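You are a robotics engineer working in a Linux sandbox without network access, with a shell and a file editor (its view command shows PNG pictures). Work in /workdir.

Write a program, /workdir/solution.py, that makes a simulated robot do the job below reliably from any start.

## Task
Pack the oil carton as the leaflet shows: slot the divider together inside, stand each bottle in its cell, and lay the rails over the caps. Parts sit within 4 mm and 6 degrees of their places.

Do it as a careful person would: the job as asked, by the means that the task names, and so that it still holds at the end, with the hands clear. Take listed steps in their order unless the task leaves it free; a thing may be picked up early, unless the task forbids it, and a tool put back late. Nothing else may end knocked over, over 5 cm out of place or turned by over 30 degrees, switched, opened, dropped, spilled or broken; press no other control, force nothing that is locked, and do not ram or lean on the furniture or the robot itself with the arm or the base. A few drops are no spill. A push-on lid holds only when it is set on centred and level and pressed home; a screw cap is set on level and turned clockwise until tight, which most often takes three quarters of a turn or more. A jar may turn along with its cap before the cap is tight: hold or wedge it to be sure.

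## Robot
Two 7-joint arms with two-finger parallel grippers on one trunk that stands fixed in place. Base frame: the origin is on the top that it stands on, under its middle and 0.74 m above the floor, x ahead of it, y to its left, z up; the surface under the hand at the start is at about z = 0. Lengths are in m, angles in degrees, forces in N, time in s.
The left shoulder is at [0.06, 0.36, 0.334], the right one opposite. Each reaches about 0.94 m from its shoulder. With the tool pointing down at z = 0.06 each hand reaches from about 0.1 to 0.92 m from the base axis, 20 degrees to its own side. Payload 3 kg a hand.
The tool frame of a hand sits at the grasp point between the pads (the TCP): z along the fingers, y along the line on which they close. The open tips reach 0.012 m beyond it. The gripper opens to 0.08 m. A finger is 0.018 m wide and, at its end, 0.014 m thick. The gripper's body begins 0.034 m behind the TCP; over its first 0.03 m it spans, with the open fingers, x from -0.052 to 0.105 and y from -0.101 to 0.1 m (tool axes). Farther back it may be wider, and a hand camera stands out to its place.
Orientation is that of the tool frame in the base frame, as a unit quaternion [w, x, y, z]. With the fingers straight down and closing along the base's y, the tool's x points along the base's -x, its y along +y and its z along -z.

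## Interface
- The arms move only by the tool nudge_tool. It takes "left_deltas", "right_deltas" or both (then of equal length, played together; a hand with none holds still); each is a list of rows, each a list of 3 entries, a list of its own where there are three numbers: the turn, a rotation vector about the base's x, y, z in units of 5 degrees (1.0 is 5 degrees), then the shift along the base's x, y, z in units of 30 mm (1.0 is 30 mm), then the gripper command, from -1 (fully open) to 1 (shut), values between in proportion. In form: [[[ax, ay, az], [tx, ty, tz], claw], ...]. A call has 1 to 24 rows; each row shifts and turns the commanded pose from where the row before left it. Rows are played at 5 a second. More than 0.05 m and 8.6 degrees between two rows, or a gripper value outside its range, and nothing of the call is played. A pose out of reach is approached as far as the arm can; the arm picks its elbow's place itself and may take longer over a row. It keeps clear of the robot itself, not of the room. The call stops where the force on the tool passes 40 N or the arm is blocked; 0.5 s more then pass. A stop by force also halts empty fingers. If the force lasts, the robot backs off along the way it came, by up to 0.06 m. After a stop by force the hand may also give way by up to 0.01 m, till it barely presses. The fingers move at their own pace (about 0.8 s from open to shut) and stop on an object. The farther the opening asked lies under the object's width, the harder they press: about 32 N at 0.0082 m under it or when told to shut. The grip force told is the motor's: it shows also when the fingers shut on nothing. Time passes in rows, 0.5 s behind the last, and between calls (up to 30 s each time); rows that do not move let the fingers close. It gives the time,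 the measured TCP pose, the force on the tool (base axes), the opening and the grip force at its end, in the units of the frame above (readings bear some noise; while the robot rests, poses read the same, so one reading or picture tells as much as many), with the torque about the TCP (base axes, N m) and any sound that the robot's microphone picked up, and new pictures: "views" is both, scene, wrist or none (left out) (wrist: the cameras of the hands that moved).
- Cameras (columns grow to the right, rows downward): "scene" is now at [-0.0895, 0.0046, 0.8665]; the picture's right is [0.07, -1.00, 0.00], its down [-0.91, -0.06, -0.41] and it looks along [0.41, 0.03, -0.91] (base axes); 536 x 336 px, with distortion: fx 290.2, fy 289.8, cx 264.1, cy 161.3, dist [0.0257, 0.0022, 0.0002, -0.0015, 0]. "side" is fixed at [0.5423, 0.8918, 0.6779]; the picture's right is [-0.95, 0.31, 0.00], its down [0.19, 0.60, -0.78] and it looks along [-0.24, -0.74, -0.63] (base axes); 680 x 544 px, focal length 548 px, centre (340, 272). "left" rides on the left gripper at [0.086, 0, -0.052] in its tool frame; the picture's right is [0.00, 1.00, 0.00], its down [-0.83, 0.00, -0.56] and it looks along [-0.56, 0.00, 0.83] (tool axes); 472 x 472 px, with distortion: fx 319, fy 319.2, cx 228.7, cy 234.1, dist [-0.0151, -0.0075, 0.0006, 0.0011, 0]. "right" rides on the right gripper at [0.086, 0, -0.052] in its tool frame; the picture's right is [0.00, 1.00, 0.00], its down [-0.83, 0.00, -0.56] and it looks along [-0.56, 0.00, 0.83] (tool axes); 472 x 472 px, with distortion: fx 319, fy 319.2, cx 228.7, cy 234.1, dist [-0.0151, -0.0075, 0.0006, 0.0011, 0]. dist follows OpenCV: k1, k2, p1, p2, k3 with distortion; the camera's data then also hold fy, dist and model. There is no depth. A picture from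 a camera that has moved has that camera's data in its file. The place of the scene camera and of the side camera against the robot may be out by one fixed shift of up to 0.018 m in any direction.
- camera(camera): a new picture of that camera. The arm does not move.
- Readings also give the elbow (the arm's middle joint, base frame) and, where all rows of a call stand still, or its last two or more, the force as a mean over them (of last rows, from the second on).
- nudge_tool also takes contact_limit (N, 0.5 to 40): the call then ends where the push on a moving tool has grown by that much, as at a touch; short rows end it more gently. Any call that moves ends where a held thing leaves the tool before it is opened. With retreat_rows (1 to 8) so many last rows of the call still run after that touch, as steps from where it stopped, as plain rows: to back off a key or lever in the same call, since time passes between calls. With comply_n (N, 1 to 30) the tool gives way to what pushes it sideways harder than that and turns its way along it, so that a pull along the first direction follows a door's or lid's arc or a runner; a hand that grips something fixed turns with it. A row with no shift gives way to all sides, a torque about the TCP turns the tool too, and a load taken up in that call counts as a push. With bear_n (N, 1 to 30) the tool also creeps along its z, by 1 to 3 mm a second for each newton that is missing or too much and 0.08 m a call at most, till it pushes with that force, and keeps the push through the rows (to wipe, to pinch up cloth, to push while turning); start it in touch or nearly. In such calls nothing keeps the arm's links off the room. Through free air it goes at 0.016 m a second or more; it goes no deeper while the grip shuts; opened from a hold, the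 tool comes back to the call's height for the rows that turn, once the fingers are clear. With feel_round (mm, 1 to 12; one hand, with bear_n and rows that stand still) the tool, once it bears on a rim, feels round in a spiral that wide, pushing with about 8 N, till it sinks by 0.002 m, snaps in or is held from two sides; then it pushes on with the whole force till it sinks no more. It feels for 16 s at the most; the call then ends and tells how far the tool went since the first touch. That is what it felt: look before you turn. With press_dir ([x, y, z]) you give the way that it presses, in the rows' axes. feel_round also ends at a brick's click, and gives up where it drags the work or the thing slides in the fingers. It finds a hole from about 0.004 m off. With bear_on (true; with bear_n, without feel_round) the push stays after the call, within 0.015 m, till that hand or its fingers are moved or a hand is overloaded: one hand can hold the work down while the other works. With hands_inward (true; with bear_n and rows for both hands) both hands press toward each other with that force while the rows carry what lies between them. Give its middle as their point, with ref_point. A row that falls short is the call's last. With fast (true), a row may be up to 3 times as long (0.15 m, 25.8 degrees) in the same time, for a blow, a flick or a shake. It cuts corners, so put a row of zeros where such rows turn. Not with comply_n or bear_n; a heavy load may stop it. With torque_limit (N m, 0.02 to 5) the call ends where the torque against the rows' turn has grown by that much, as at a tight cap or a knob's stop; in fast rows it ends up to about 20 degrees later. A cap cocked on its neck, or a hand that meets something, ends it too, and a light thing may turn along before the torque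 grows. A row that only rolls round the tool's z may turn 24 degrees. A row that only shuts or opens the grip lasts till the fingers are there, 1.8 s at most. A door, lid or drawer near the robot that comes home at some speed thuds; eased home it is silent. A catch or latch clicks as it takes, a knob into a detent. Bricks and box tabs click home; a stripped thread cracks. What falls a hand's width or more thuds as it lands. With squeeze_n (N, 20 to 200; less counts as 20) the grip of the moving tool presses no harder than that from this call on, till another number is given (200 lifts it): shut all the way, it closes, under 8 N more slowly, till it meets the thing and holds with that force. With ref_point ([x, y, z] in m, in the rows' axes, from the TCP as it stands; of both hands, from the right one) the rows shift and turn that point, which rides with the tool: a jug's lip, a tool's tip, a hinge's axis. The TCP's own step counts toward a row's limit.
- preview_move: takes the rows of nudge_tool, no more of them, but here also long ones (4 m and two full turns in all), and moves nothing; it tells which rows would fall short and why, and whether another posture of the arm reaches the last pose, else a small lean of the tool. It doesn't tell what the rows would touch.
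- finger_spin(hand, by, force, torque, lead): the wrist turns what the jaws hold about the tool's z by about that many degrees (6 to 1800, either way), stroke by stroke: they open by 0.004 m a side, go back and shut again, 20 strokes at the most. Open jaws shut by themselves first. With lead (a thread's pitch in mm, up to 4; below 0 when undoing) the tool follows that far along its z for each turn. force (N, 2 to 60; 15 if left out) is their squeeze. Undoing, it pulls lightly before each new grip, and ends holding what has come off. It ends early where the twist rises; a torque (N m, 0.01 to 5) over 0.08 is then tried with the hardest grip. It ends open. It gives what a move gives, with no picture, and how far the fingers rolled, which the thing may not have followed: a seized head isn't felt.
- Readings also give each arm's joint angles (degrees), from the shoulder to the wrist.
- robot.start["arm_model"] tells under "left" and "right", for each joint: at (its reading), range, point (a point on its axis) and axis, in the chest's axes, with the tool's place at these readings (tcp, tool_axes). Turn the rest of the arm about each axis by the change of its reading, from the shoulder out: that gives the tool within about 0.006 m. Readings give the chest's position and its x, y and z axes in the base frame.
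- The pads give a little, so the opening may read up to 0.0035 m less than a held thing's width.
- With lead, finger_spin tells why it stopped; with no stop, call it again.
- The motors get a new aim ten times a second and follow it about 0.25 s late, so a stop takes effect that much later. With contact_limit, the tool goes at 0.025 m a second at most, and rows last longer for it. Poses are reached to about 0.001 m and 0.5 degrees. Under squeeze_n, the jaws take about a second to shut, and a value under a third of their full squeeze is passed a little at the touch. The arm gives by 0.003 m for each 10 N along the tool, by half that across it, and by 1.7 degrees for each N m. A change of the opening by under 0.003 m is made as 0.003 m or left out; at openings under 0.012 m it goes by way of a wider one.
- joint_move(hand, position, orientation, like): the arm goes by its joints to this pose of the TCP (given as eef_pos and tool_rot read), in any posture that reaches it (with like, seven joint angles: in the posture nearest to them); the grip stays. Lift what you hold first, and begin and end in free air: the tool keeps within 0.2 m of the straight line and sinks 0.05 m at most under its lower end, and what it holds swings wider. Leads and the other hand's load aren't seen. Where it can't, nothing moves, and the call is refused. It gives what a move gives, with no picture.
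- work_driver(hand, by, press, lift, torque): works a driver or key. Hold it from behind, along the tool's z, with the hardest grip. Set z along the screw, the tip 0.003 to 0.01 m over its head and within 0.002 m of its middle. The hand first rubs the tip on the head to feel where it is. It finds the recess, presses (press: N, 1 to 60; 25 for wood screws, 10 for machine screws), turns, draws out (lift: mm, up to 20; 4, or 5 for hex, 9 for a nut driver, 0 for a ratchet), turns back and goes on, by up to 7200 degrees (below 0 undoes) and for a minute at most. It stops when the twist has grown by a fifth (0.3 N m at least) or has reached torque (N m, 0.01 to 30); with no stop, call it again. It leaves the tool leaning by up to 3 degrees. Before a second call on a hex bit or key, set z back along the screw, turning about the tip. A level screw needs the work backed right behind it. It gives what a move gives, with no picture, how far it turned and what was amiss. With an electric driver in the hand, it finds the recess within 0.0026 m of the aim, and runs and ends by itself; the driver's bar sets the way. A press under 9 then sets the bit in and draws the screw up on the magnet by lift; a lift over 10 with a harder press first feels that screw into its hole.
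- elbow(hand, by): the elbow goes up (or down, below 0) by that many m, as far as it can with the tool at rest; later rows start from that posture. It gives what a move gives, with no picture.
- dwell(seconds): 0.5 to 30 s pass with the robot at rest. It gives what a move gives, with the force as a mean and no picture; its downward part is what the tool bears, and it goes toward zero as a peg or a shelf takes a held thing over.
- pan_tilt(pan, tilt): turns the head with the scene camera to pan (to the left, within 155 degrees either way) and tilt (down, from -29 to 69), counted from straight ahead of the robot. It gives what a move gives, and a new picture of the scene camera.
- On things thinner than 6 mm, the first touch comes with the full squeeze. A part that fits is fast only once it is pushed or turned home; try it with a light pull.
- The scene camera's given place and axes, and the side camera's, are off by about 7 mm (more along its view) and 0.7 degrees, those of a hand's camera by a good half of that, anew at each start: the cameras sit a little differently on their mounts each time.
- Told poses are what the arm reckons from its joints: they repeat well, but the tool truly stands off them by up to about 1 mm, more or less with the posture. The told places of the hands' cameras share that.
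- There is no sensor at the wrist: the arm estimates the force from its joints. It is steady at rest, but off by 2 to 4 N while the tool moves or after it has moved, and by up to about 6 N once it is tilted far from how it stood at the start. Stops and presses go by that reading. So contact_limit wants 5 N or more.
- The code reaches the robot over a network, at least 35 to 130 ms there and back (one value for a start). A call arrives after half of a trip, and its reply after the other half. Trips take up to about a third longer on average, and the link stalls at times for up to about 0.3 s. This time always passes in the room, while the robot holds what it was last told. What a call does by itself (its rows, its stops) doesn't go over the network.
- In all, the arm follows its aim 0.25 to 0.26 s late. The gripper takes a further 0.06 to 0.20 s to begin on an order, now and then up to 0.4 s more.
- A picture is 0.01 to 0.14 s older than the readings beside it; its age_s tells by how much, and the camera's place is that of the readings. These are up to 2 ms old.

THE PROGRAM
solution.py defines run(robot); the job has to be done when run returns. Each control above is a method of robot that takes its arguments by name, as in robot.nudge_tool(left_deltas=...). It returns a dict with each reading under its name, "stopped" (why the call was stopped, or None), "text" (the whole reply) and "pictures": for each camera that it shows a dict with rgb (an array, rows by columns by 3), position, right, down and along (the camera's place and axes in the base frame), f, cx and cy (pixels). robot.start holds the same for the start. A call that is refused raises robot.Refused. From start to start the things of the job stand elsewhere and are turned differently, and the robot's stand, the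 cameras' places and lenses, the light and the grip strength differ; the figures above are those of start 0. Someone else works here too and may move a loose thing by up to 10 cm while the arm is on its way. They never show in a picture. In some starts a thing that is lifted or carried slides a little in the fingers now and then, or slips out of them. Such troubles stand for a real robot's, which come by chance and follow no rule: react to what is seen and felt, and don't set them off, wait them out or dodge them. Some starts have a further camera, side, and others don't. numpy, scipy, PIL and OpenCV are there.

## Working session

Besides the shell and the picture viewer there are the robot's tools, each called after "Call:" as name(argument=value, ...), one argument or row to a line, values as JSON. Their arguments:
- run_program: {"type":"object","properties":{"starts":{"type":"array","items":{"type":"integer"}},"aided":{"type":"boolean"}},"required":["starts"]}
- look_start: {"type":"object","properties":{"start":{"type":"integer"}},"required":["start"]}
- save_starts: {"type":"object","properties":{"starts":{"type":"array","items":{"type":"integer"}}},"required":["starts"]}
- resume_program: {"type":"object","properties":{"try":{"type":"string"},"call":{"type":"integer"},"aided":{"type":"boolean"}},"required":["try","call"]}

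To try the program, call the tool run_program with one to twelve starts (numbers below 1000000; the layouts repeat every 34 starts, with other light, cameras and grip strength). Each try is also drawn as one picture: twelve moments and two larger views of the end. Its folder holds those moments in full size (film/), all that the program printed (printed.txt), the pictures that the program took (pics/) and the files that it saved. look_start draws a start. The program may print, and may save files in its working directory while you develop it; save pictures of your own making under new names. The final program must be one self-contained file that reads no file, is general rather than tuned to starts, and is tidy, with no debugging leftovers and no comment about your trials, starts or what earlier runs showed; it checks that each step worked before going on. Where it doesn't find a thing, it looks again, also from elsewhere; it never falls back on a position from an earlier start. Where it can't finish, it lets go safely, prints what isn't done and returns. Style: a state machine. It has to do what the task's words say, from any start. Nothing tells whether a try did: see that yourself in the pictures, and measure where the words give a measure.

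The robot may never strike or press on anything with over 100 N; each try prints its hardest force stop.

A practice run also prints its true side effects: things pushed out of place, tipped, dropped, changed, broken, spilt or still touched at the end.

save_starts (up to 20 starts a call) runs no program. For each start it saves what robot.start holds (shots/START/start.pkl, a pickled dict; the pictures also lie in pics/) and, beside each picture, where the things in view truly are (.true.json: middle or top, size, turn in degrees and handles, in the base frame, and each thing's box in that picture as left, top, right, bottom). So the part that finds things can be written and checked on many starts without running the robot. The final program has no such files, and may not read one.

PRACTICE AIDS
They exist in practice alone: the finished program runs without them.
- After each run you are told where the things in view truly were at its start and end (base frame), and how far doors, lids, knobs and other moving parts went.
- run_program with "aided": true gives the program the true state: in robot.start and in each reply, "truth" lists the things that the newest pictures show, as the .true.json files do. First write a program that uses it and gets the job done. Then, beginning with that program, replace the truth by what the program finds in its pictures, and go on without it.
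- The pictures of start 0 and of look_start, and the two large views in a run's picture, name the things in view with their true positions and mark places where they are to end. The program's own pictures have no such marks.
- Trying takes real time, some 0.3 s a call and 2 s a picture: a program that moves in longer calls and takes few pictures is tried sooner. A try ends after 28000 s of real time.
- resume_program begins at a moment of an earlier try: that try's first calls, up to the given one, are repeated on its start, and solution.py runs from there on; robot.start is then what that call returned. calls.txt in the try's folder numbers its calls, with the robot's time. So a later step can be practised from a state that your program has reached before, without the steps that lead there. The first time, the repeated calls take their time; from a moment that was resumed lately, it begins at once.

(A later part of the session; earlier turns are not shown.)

View /workdir/v/a.png

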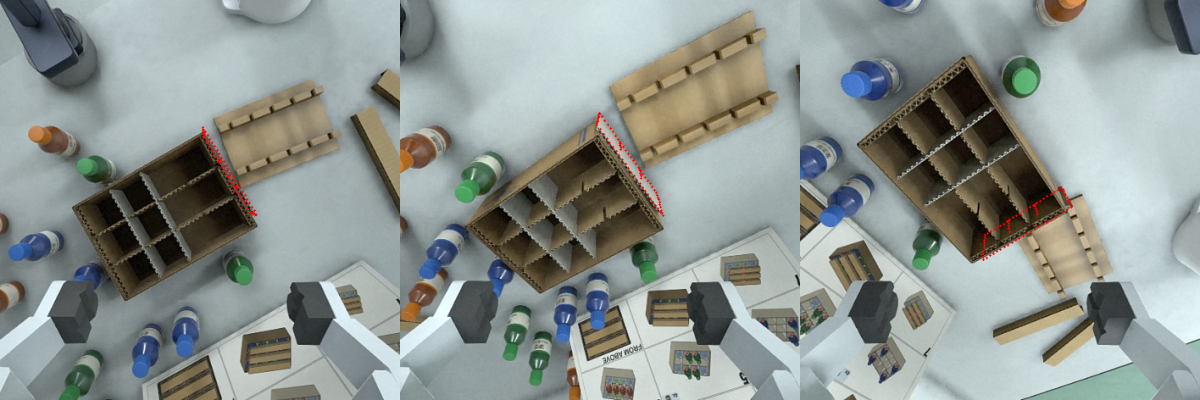

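```bash
cd /workdir && ls && wc -l src/*.py && cat drop2.py && cat topple1.py && cat build.py
```

```text
after.sh
build.py
built
cal1.py
cal2.py
cal3.py
chk.py
dev.py
devhook.py
drop1.py
drop2.py
ed.py
ends.py
ev.py
eyes.pkl
g_old.py
lay0.pkl
lay1.pkl
lay10.pkl
lay11.pkl
lay12.pkl
lay13.pkl
lay14.pkl
lay15.pkl
lay16.pkl
lay17.pkl
lay18.pkl
lay19.pkl
lay2.pkl
lay20.pkl
lay21.pkl
lay22.pkl
lay23.pkl
lay24.pkl
lay25.pkl
lay26.pkl
lay27.pkl
lay28.pkl
lay29.pkl
lay3.pkl
lay30.pkl
lay31.pkl
lay32.pkl
lay33.pkl
lay4.pkl
lay5.pkl
lay6.pkl
lay7.pkl
lay8.pkl
lay9.pkl
lg.sh
lib0.py
p.py
pics
probe.py
probe2.py
runs
s0.txt
s1.txt
shots
show.py
show2.py
sim.py
sim2.py
sim3.py
sim4.py
sim5.py
solution.py
src
src_014
src_019
src_021
start0
stray_21_34.pkl
stray_21_36.pkl
stray_21_39.pkl
stray_21_41.pkl
stray_21_42.pkl
stray_21_44.pkl
stray_21_48.pkl
stray_21_49.pkl
stray_21_50.pkl
stray_21_51.pkl
stray_21_52.pkl
t.py
t1.py
t10.py
t11.py
t12.py
t13.py
t14.py
t15.py
t16.py
t17.py
t18.py
t19.py
t2.py
t20.py
t21.py
t22.py
t23.py
t24.py
t25.py
t26.py
t27.py
t28.py
t29.py
t3.py
t30.py
t31.py
t32.py
t33.py
t34.py
t35.py
t4.py
t5.py
t6.py
t7.py
t8.py
t9.py
tex.pkl
topple1.py
util.py
v
why.py
   139 src/a_base.py
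   314 src/b_view.py
   472 src/c_find.py
   176 src/d_arm.py
   189 src/e_plan.py
   118 src/e_stray.py
   548 src/f_scene.py
   197 src/g_crew.py
   527 src/h_job.py
  2680 total
def preset(job):
    rng = np.random.default_rng(int(job.arms[0].tool[0, 3] * 1e5))
    which, frac = rng.integers(0, 5), rng.uniform(0.05, 1.15)
    travel0 = job.crew.travel; todo = [1]
    class Done(Exception): pass
    def choose():
        if sum(s.filled for s in job.scene.slots) >= 5: return State.FINISH
        return Job.choose(job)
    def carry():
        if sum(s.filled for s in job.scene.slots) != which or not todo: return Job.carry(job)
        arm = job.move.arm; todo.clear()
        def fake(a, joints):
            if a is not arm: return travel0(a, joints)
            goal = arm.chain.forward(joints)[0][0]
            rows = arm.rows((goal,), 0.04)
            k = min(int(frac * len(rows)), len(rows))
            rows = rows[:k + 3] + [[[0.0] * 3, [0.0] * 3, 1.0]] * 2
            arm.play([[r[0], r[1], 1.0 if i < k else 0.7] for i, r in enumerate(rows)])
            raise Done
        job.crew.travel = fake
        try: Job.carry(job)
        except Done: pass
        job.crew.travel = travel0
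        say('DROPPED', which, round(frac, 2), arm.tool[:3, 3] * 1000)
        return State.LOST
    def grasp():
        move, arm = job.move, job.move.arm
        if sum(s.filled for s in job.scene.slots) != which or not todo or not early: return Job.grasp(job)
        if not job.take_hold(move): return State.SURVEY
        todo.clear(); job.scene.take(move.part)
        goal = move.pick.frame @ move.hold
        rows = arm.rows((backed_off(goal), shifted(goal, move.pick.lift)), 0.025)
        rows += [[[0.0] * 3, [0.0] * 3, 1.0]] * 2
        k = int(rng.integers(1, len(rows) - 1))
        arm.play([[r[0], r[1], 1.0 if i < k else 0.7] for i, r in enumerate(rows)])
        say('DROPPED early', which, k)
        return State.LOST
    early = rng.uniform() < 0.45 and int(job.arms[0].tool[0, 3] * 1e5) != 0
    job.carry, job.choose, job.grasp = carry, choose, grasp
def preset(job):
    rng = np.random.default_rng(int(job.arms[0].tool[0, 3] * 1e5))
    skip = int(rng.integers(0, 3)) * 4
    job.scene.slots[5:17] = job.scene.slots[5 + skip:17] + job.scene.slots[5:5 + skip]
    todo = {0, 1}
    def choose():
        for s in job.scene.slots[:5]: s.filled = True
        if sum(s.filled for s in job.scene.slots) >= 7 and not any(p.fallen for p in job.scene.loose): return State.FINISH
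        return Job.choose(job)
    def grasp():
        n = sum(s.filled for s in job.scene.slots) - 5
        move, arm = job.move, job.move.arm
        if n not in todo or move.part.fallen or move.part.slot is not None: return Job.grasp(job)
        if not job.take_hold(move): return State.SURVEY
        todo.discard(n); job.scene.take(move.part)
        arm.slide(shifted(arm.tool, 0.03 * UP))
        for a in rng.permutation([-42, 42]).tolist() + [-30, 30]:
            goal = arm.tool @ pose(axes=turn([0, a, 0]))
            q, ok = arm.chain.solve(goal[None], arm.joints[None])
            if ok[0] and job.crew.space(arm).room(q, job.crew.carried(arm))[0] > 0:
                arm.slide(goal); break
        arm.grip(0.06); arm.grip(0.06)
        say('TOPPLED', a)
        return State.LOST
    job.choose, job.grasp = choose, grasp
import glob,sys,re
s=''.join(open(f).read() for f in sorted(glob.glob('/workdir/src/*.py')))
if sys.argv[1]=='final':
    s=''.join(l for l in s.splitlines(True) if not l.rstrip().endswith('#D'))
    s=re.sub(r'\n{4,}','\n\n\n',s)
else:
    s+=open('/workdir/devhook.py').read()+''.join('\n'+a+'\n' for a in sys.argv[2:])
compile(s,'solution.py','exec'); open('/workdir/solution.py','w').write(s)
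```

```bash
cd /workdir && cat src/h_job.py
```

```text
# ---------------------------------------------------------------- the job

class State(Enum):
    WAKE = auto()
    SURVEY = auto()
    CALIBRATE = auto()
    LOCATE = auto()
    SEARCH = auto()
    RUMMAGE = auto()
    CHOOSE = auto()
    APPROACH = auto()
    GRASP = auto()
    DRAG = auto()
    HAND_OVER = auto()
    CARRY = auto()
    INSERT = auto()
    PUT_BACK = auto()
    SET_DOWN = auto()
    VERIFY = auto()
    INSPECT = auto()
    LOST = auto()
    FINISH = auto()
    STOP = auto()


SURVEY_POINTS = ((0.33, 0.55), (0.42, 0.27), (0.25, 0.02))
SURVEY_YAWS = (0, 0, 30, -30, 60, -60, 15, -15)
MOST_TRIES = 12
MOST_ATTEMPTS = 6
TOUCH = 10
LIGHT_TOUCH = 5


class Job:
    def __init__(self, robot):
        self.arms = [Arm(robot, name) for name in HANDS]
        self.scene = Scene()
        self.crew = Crew(self.arms, self.scene)
        self.planner = Planner(self.arms, self.scene)
        self.move = self.whereabouts = None
        self.overview = []
        self.calibrated = self.overlooked = self.inspected = self.searched = False
        self.surveys = 0

    def run(self):
        state = State.WAKE
        while state is not State.STOP:
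            if any(arm.lost_load() for arm in self.arms):
                state = State.LOST
            say('--', state.name)  #D
            state = getattr(self, state.name.lower())()

    def is_carrying(self):
        return any(arm.load is not None for arm in self.arms)

    # -------- states that find things

    def wake(self):
        for arm in self.arms:
            x, y, z = arm.tool[:3, 3]
            arm.slide(pose((min(x, max(x - 0.06, 0.5)), y, max(z, 0.4)), arm.tool[:3, :3]), step=0.04, opening=FULL_OPENING)
        return State.SURVEY

    def survey(self):
        """Takes pictures of the whole table, from other sides each time that it has not led to a packed part."""
        if self.surveys == len(SURVEY_YAWS):
            return State.PUT_BACK if self.is_carrying() else State.FINISH
        yaws = SURVEY_YAWS[self.surveys] + np.array((0, -15, 15, -30, 30) if self.surveys else (0,))
        self.surveys += 1
        self.overview, self.searched = [], False
        for arm in self.arms[::-1]:
            views = [self.crew.look_at(arm, (x, arm.side * y, 0), 0.55, yaws) for x, y in SURVEY_POINTS[::-arm.side]]
            views = [view for view in views if view is not None]
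            if views and not self.calibrated:
                middle = min(views, key=lambda view: abs(view.camera[1, 3]))
                arm.eye.white = np.median(middle.raw[100:320].reshape(-1, 3), axis=0)
                calibrate_on_pads(arm.eye, views)
            self.overview += views
        if not self.overview:
            return State.SURVEY
        scene, carton = self.scene, find_carton(self.overview, Plan(*TABLE, 0.005))
        if scene.leaflet is None:
            leaflet = find_leaflet(self.overview)
            say('leaflet', leaflet.x * MM, round(leaflet.support, 2))  #D
            if leaflet.support < 0.85 - 0.05 * self.surveys:
                return State.SURVEY
            scene.leaflet, scene.wall = leaflet.x, find_wall(self.overview, leaflet.x)
        if carton is None:
            return State.SURVEY
        scene.move_carton(carton)
        return State.LOCATE if self.calibrated else State.CALIBRATE

    def calibrate(self):
        scene = self.scene
        for arm in self.arms[::-1]:
            views = [self.crew.look_at(arm, (*scene.carton[:2], 0.03), 0.3, -arm.side * np.arange(first, first + 61, 20))
                     for first in (110, -20)]
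            views = [view for view in views if view is not None]
            views += [view for view in self.overview if view.eye is arm.eye and view.sees(scene.carton_hull()).all()]
            fit = calibrate_on_carton(arm.eye, views, scene.carton) if views else None
            if fit: say('calib', arm.name, len(views), fit.x[:3] * 1000, fit.x[3:6], fit.x[6:9] * MM, round(fit.support, 2))  #D
            if fit is None or fit.support < 0.6:
                return State.SURVEY
            scene.carton = fit.x[6:9]
        self.calibrated = True
        return State.LOCATE

    def locate(self):
        """Finds the loose parts in the survey's pictures."""
        scene, views = self.scene, self.overview
        known = [scene.carton_hull()] + scene.packed_hulls()
        bottles = find_fallen(views, Plan(*TABLE, 0.004))
        fallen = [part_hull(*bottle) for bottle in bottles]
        bottles += find_bottles([view.without(fallen) for view in views], Plan(*TABLE, 0.002))
        parts = [Part(colour, frame) for colour, frame in bottles if not scene.in_carton(frame)]
        parts += [Part("rail", frame) for frame in find_rails(views, Plan(*TABLE, 0.003), known) if not scene.in_rack(frame)]
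        for part, old in itertools.product(parts, scene.loose):
            if part.kind == old.kind and np.linalg.norm(part.frame[:3, 3] - old.frame[:3, 3]) < 0.02:
                part.failures, part.set_aside = old.failures, old.set_aside
        scene.loose = parts + [part for part in scene.loose if part.slot is not None]
        known += [part_hull(part.kind, part.frame) for part in parts]
        strip_is_astray = sum(not slot.filled for slot in scene.slots if slot.kind in STRIP_LENGTH) > len(scene.racked)
        if scene.racked and not self.is_carrying() and not self.locate_rack(known) and not strip_is_astray:
            return State.SURVEY
        scene.loose += [Part(RACK_ORDER[i], rack_frame(scene.rack, i), i) for i in scene.racked]
        say('survey', scene.carton * MM, scene.rack * MM, scene.leaflet, scene.wall, ''.join(sorted(p.kind[0] for p in scene.loose)))  #D
        keep('scene', scene)  #D
        return State.CARRY if self.is_carrying() else State.CHOOSE

    def locate_rack(self, known):
        scene = self.scene
        untouched = len(scene.racked) == len(RACK_ORDER)
        spot = find_rack(self.overview, Plan(*TABLE, 0.005), known) if untouched else scene.rack
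        for distance, reach, turn_reach in ((0.27, 0.04, 14), (0.36, 0.12, 35)) if spot is not None else ():
            view = self.crew.look_with(self.arms, (*spot[:2], 0.05), distance, range(0, 360, 15))
            if view is not None:
                found, score = fit_rack(view.without(known), spot, scene.racked, reach, turn_reach)
                say('rack', found * MM, score)  #D
                if score > 0.5:
                    scene.rack = found
                    return True
        return False

    def search(self):
        """Looks into the carton for a part that is missing from the table."""
        scene, slot = self.scene, self.scene.next_slot()
        view = self.overlook(self.arms)
        if view is None:
            return State.SURVEY
        self.searched = True
        if slot.kind not in COLOURS:
            for other in scene.empty(slot.kind):
                part = Part(slot.kind, scene.frame_of(other), slot=other)
                if scene.misses(slot.kind) and not self.check(view, part):
                    part.slot = slot
            return State.RUMMAGE if slot.kind in STRIP_LENGTH and scene.misses(slot.kind) else State.CHOOSE
        for colour, frame in find_bottles([view], Plan.around(scene.carton, 0.13, 0.002), CARTON_FLOOR):
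            cell = scene.cell_at(frame)
            say('search', colour, None if cell is None else (cell.kind, cell.filled))  #D
            if colour != slot.kind or cell is None or cell.filled:
                continue
            if cell.kind == colour:
                self.check(view, Part(colour, scene.frame_of(cell), slot=cell))
            else:
                scene.loose.append(Part(colour, frame, slot=slot))
        return State.CHOOSE

    def rummage(self):
        """Looks from all round for a strip that has fallen: where it was last known, or else where the survey hints at it."""
        scene, kind = self.scene, self.scene.next_slot().kind
        if self.whereabouts is None:
            frame, _ = find_stray(scene.edge_maps(self.overview), kind, scene.carton, 1.0)
            self.whereabouts = scene.carton if frame is None else Part(kind, frame).middle()
        target, self.whereabouts = (*self.whereabouts[:2], 0.05), None
        views = [self.crew.look_with(self.arms, target, 0.4, range(0, 360, 30))]
        views += [self.crew.look_with(self.arms, target, 0.36, yaw + np.array((0, -20, 20, -35, 35)), (5, 15))
                  for yaw in (0, 90, 180, 270)]
        views = [view for view in views if view is not None]
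        frame, score = find_stray(scene.edge_maps(views), kind, target, 0.25) if len(views) > 2 else (None, 0)
        keep('target', target); keep('scene', scene); keep('stray', frame)  #D
        say('stray', len(views), round(score, 2), None if frame is None else (Part(kind, frame).middle() * 1000, frame[:3, 2]))  #D
        if score < 0.16:
            return State.SURVEY
        scene.loose.append(Part(kind, frame, astray=True))
        return State.CHOOSE

    def confirm_carton(self, arm, view):
        """Trims the carton's spot by a close view; tells whether that view leaves no doubt of it."""
        scene, view = self.scene, view.without(arm.load_hulls())
        rim = view.without(scene.packed_hulls())
        near = fit_carton([rim], scene.carton, (3, 2, 2), (0.0007, 0.0007, 0.4))
        far = fit_carton([rim], scene.carton, (16, 10, 5, 3, 2))
        if self.overlooked:
            agrees = near.support > 0.5
        else:
            agrees = near.support > max(0.6, far.support - 0.04) and near.weakest_support > 0.33
        say('carton', agrees, (near.x - scene.carton) * MM, round(near.support, 2), round(near.weakest_support, 2), (far.x - scene.carton) * MM, round(far.support, 2))  #D
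        if agrees:
            scene.carton = near.x
        elif self.move.part.kind == "rail":
            agrees = any(shows_in_place(view, part) for part in scene.top_layer())
        return agrees

    def overlook(self, arms):
        """Finds the carton anew from straight above it; gives that view, or None."""
        scene = self.scene
        view = self.crew.look_with(arms, (*scene.carton[:2], CARTON[2]), 0.26, scene.carton[2] + np.arange(0, 360, 30))
        if view is None:
            return None
        known, rough = scene.carton, find_carton([view], Plan.around(scene.carton, 0.3, 0.005))
        for start in [known] if rough is None else [known, rough]:
            scene.move_carton(start)
            fit = fit_carton([view.without(scene.packed_hulls())], scene.carton, (6, 3, 2, 2))
            say('overlook', (fit.x - known) * MM, round(fit.support, 2), round(fit.weakest_support, 2))  #D
            if fit.support > 0.55 and fit.weakest_support > 0.3:
                scene.carton = fit.x
            elif not any(shows_in_place(view, part) for part in scene.top_layer()):
                continue
            self.overlooked = True
            return view
        scene.carton = known
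        return None

    # -------- states that fetch one part

    def choose(self):
        scene, slot = self.scene, self.scene.next_slot()
        if not self.inspected and (slot is None or slot.kind == "rail" and not scene.packed(("rail",))):
            return State.INSPECT
        if slot is None or slot.tries == MOST_TRIES:
            return State.FINISH
        if scene.misses(slot.kind) and not self.searched:
            return State.SEARCH
        parts = ([part for part in scene.loose if part.slot is slot]
                 or [part for part in scene.loose if part.kind == slot.kind and part.slot is None])
        self.move = self.planner.plan(slot, parts) if parts else None
        if self.move is None:
            say('NO PLAN', slot.kind, len(parts))  #D
            if parts and parts[0].slot is slot and is_seated(slot.kind, parts[0].frame, scene.frame_of(slot), 0.0055):
                print(f"A part ({slot.kind}) sits a little off its place and can't be taken again.")
                scene.settle(parts[0])
                return State.CHOOSE
            return State.SURVEY
        m = self.move; say('plan', m.part.kind, m.arm.name, round(m.cost, 1), m.how.grip.name, 'hold', m.pick.hold, m.part.frame[:2, 3] * 1000, m.pick.joints.round(), 'slot' if m.slot else m.goal[:2, 3])  #D
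        slot.tries, self.overlooked = slot.tries + 1, False
        return State.APPROACH

    def approach(self):
        """Goes over the part and down to it, measuring it on the way."""
        arm, part, pick = self.move.arm, self.move.part, self.move.pick
        grip = inverse(part.frame) @ pick.frame @ self.move.hold
        part.failures += 1
        if not (self.crew.go(arm, pick.joints) and arm.can_slide(part.frame @ grip)):
            return State.CHOOSE
        hover, self.whereabouts = arm.tool, part.middle()
        for close in (False, True):
            arrived = not close or arm.slide(backed_off(part.frame @ grip), opening=max(pick.opening, LOOKING_OPENING))
            frame = self.find_again(arm.look(), part, close) if arrived else None
            if frame is None:
                arm.slide(hover, opening=FULL_OPENING)
                if part.slot is not None:
                    self.scene.take(part)
                return State.SURVEY
            pick.frame, part.frame = frame @ inverse(part.frame) @ pick.frame, frame
            if not close and part.slot is not None and is_seated(part.kind, frame, self.scene.frame_of(part.slot)):
                self.scene.settle(part)
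                return State.CHOOSE
        return State.DRAG if self.move.how.grip is Grip.PRESS else State.GRASP

    def find_again(self, view, part, close):
        """The part's frame in a view from over it, or None. One view can only confirm where a stray strip lies."""
        if not part.astray:
            return sight(view, part, close)
        say('plate', plate_scores(self.scene.edge_maps([view]), part.kind, part.frame[None], SOFT), refine_plate(self.scene.edge_maps([view]), part.kind, part.frame)[1])  #D
        return part.frame if close or refine_plate(self.scene.edge_maps([view]), part.kind, part.frame)[1] > 0.05 else None

    @staticmethod
    def reach_in(move):
        """Takes the fingers the last stretch to the hold, and on till they touch if they are to; tells whether they are there."""
        arm, goal = move.arm, move.pick.frame @ move.hold
        arm.slide(backed_off(goal, 0.025), opening=move.pick.opening)
        if not move.how.sink:
            return arm.slide(goal, step=0.008, contact_limit=TOUCH)
        arm.slide(backed_off(goal, -move.how.sink), step=0.004, contact_limit=LIGHT_TOUCH)
        say('sunk', (goal - arm.tool)[:3, 3] @ way_up(goal) * 1000)  #D
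        return (goal - arm.tool)[:3, 3] @ way_up(goal) > -0.004

    def take_hold(self, move):
        """Grips the move's part and makes it the arm's load; tells whether that worked. If not, the hand backs off."""
        arm, part, how, pick = move.arm, move.part, move.how, move.pick
        if self.reach_in(move):
            arm.grip(how.clasp, squeeze_n=how.squeeze)
        else:
            arm.barred.append(pick.joints)
        say('grip', (inverse(pick.frame @ move.hold) @ arm.tool)[:3, 3] * 1000, arm.opening)  #D
        if not how.width[0] < arm.opening < how.width[1]:
            arm.grip(pick.opening)
            self.lift(move)
            arm.grip(FULL_OPENING)
            return False
        view, in_hand = arm.look(), inverse(move.hold)
        in_hand[[0, 2], 3] = (inverse(view.tool) @ pick.frame)[[0, 2], 3]
        arm.load = Load(part, how, in_hand, view, in_hand)
        return True

    @staticmethod
    def lift(move):
        goal = move.pick.frame @ move.hold
        return move.arm.slide(backed_off(goal), shifted(goal, move.pick.lift))

    def grasp(self):
        move, arm, part = self.move, self.move.arm, self.move.part
        if not self.take_hold(move):
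            return State.SURVEY
        self.scene.take(part)
        if self.lift(move) and part.kind == "rail":
            arm.load.measure(arm.look())
        return State.HAND_OVER if move.slot is not None and move.how.grip is Grip.ACROSS else State.CARRY

    def drag(self):
        """Slides a lying part along the table under the closed fingertips; then it is looked for anew."""
        move, arm = self.move, self.move.arm
        shift = (move.goal - move.part.frame)[:3, 3] * (1, 1, 0)
        if self.reach_in(move):
            arm.slide(shifted(arm.tool, shift), step=0.008, bear_n=LIGHT_TOUCH, press_dir=(-UP).tolist())
            self.whereabouts = move.part.middle() + shift
        arm.rise_to(arm.tool[2, 3] + move.pick.lift[2])
        arm.grip(FULL_OPENING)
        return State.SURVEY

    def hand_over(self):
        """The other hand takes a strip that is held across its width by its top edge."""
        move, giver, load = self.move, self.move.arm, self.move.arm.load
        move.attempts += 1
        meeting = self.planner.meeting(move, inverse(load.in_hand)) if move.attempts <= MOST_ATTEMPTS else None
        if meeting is None:
            return State.PUT_BACK
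        posture, onward = meeting
        say('meeting', round(onward.cost, 1), posture.round(), onward.pick.joints.round(), onward.pick.hold)  #D
        taker, pick = onward.arm, onward.pick
        if not (self.crew.go(giver, posture) and self.crew.travel(taker, pick.joints) and taker.can_slide(pick.frame @ onward.hold)
                and taker.slide(backed_off(pick.frame @ onward.hold), opening=LOOKING_OPENING)):
            return State.HAND_OVER
        frame, score = fit_strip(taker.look(), load.part.kind, pick.frame, (0.002, 0.007, 0.002, 0, 5))
        change = inverse(pick.frame) @ frame; say('offered', round(score, 2), change[:3, 3] * 1000, turn_vector(change[:3, :3]))  #D
        if score > 0.35:
            pick.frame = frame
        if not self.take_hold(onward):
            return State.HAND_OVER
        giver.load, onward.attempts, self.move = None, 0, onward
        giver.grip(load.how.release)
        normal = pick.frame[:3, 1]
        giver.slide(shifted(giver.tool, -0.06 * np.sign(normal @ giver.tool[:3, 2]) * normal))
        giver.grip(FULL_OPENING)
        return State.CARRY

    def carry(self):
        """Takes the held part over its goal, by choice with the camera over the carton."""
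        move, arm, how = self.move, self.move.arm, self.move.how
        if move.slot is not None:
            move.goal = self.scene.frame_of(move.slot)
        hold = inverse(arm.load.in_hand)
        inward = (*self.scene.carton[:2], 0) - move.goal[:3, 3] if move.slot is not None else np.zeros(3)
        for swings in SWINGS:
            places = options(self.planner.space(arm), how, move.goal, [hold], how.release, how.drops, swings)
            places.sort(key=lambda place: place.cost + travel(arm.joints, place.joints) - 12 * inward @ place.frame[:3, 0])
            for place in places[:12:1 + len(places) // 8]:
                if self.crew.go(arm, place.joints) and arm.can_slide(shifted(place.frame, place.drop * UP) @ hold):
                    move.place = place
                    return State.SET_DOWN if move.slot is None else State.INSERT
                if arm.lost_load():
                    return State.LOST
        return State.PUT_BACK

    # -------- states that leave one part

    def insert(self):
        move, arm, load, kind = self.move, self.move.arm, self.move.arm.load, self.move.part.kind
        move.attempts += 1
        if move.attempts > MOST_ATTEMPTS:
            return State.PUT_BACK
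        view = arm.look()
        still = self.load_kept_still(view)
        if load.hangs_askew() and move.slot.tries < MOST_TRIES / 2:
            return State.PUT_BACK
        if not still:
            return State.CARRY
        if not self.confirm_carton(arm, view):
            return State.CARRY if self.overlook([arm]) else State.SURVEY
        seat = self.scene.frame_of(move.slot) @ inverse(move.goal) @ move.place.frame
        hold, hover, self.overlooked = inverse(load.in_hand), arm.tool[2, 3], False
        above, *steps = [seat @ frame @ hold for frame in entry(kind, move.attempts)]
        if (arm.slide(above) and (not steps or arm.slide(*steps, step=0.004, contact_limit=TOUCH))
                and not arm.lost_load()):
            self.lower(arm, shifted(seat, move.place.drop * UP))
        if arm.lost_load():
            return State.LOST
        if kind not in COLOURS:
            load.measure(arm.look())
        error = inverse(seat) @ arm.tool @ load.in_hand
        say('at seat', error[:3, 3] * 1000, turn_vector(error[:3, :3]))  #D
        if apply(error, part_points(kind))[:, 2].max() > part_size(kind)[2] + move.how.engaged:
            arm.rise_to(hover)
            return State.INSERT
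        move.part.frame, move.part.slot = seat, move.slot
        self.release(arm, hover)
        return State.VERIFY

    def load_kept_still(self, view):
        """Measures the held part; tells whether the arm's planned posture still suits it."""
        load = self.move.arm.load
        planned = load.in_hand
        load.measure(view, keen=self.move.attempts in (2, 4))
        return np.abs(load.in_hand - planned).max() < 0.06

    @staticmethod
    def lower(arm, frame):
        """Lowers the held part to the frame; after a touch it tries once more, a little more firmly."""
        for limit in (TOUCH, 1.5 * TOUCH):
            if arm.slide(frame @ inverse(arm.load.in_hand), step=0.01, contact_limit=limit) or arm.lost_load():
                break
            if (arm.tool @ arm.load.in_hand)[2, 3] - frame[2, 3] > arm.load.how.engaged:
                break

    @staticmethod
    def release(arm, hover):
        how, arm.load = arm.load.how, None
        arm.grip(how.release)
        arm.slide(backed_off(arm.tool))
        arm.rise_to(hover, FULL_OPENING)

    def put_back(self):
        """Gives up this grip: the part goes to a free place, or back to where it came from."""
        move, part = self.move, self.move.part
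        frames = [] if part.kind in STRIP_LENGTH else [frame for frame, _ in self.planner.spare_goals(part)]
        frames += [part.frame] if part.slot is None else []
        frames = [frame for frame in frames if not any(np.allclose(frame, goal) for goal in move.tried)]
        if not frames:
            return State.FINISH
        move.slot, move.goal = None, frames[0]
        move.tried.append(frames[0])
        return State.CARRY

    def set_down(self):
        move, arm, part = self.move, self.move.arm, self.move.part
        hover = arm.tool[2, 3]
        if not self.load_kept_still(arm.look()):
            return State.CARRY
        arm.slide(shifted(move.place.frame, 0.1 * UP) @ inverse(arm.load.in_hand))
        self.lower(arm, shifted(move.place.frame, move.place.drop * UP))
        if arm.lost_load():
            return State.LOST
        if (arm.tool @ arm.load.in_hand)[2, 3] - move.goal[2, 3] > 0.012:
            arm.rise_to(hover)
            return State.PUT_BACK
        self.release(arm, hover)
        part.frame, part.slot, part.failures, part.set_aside = move.place.frame, None, 0, True
        if part.astray:
            self.whereabouts = part.middle()
            return State.SURVEY
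        self.scene.leave(part)
        return State.CHOOSE

    # -------- states that check the work

    def check(self, view, part):
        """Marks the part's slot as filled if the view shows it seated; a badly seated part counts as loose."""
        seat = part.frame
        part.frame = sight(view, part)
        part.slot.filled = part.frame is not None and is_seated(part.kind, part.frame, seat)
        if part.frame is not None and not part.slot.filled:
            say('BADLY SEATED')  #D
            self.scene.loose.append(part)
        return part.slot.filled

    def verify(self):
        arm, part = self.move.arm, self.move.part
        view, in_carton = arm.look(), inverse(spot_pose(self.scene.carton)) @ part.frame
        if not self.confirm_carton(arm, view):
            self.overlook([arm])
        part.frame = spot_pose(self.scene.carton) @ in_carton
        if self.check(view, part):
            self.surveys, self.inspected = 0, False
            arm.barred.clear()
        return State.CHOOSE if part.frame is not None else State.SURVEY

    def inspect(self):
        """Checks the top layer as a whole: the bottles before the rails go on, and the rails at the end."""
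        scene = self.scene
        view = self.overlook(self.arms)
        if view is None:
            return State.SURVEY
        for part in scene.top_layer():
            if view.sees(part_hull(part.kind, part.frame)).mean() > 0.6:
                self.check(view, part)
        self.inspected = True
        return State.CHOOSE

    def lost(self):
        """The part has left the fingers: the hand goes up, and the part is looked for."""
        arm = self.move.arm
        say('LOST', arm.load.part.kind, arm.tool[:3, 3] * 1000, arm.opening)  #D
        arm.look()  #D
        arm.load, self.whereabouts = None, arm.tool[:3, 3]
        arm.rise_to(0.22)
        arm.grip(FULL_OPENING)
        arm.look()  #D
        return State.SURVEY

    def finish(self):
        for arm in self.arms:
            if arm.load is not None:
                height = apply(arm.tool, arm.load.points())[:, 2].min()
                arm.slide(shifted(arm.tool, -height * UP), step=0.01, contact_limit=TOUCH)
                self.release(arm, 0.25)
        for arm in sorted(self.arms, key=lambda arm: arm.tool[2, 3]):
            self.crew.park(arm)
        missing = [slot.kind for slot in self.scene.slots if not slot.filled]
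        print("Not packed: " + ", ".join(missing) if missing else "The carton is packed.")
        return State.STOP


def run(robot):
    return dev_run(robot)  #D
    Job(robot).run()
```

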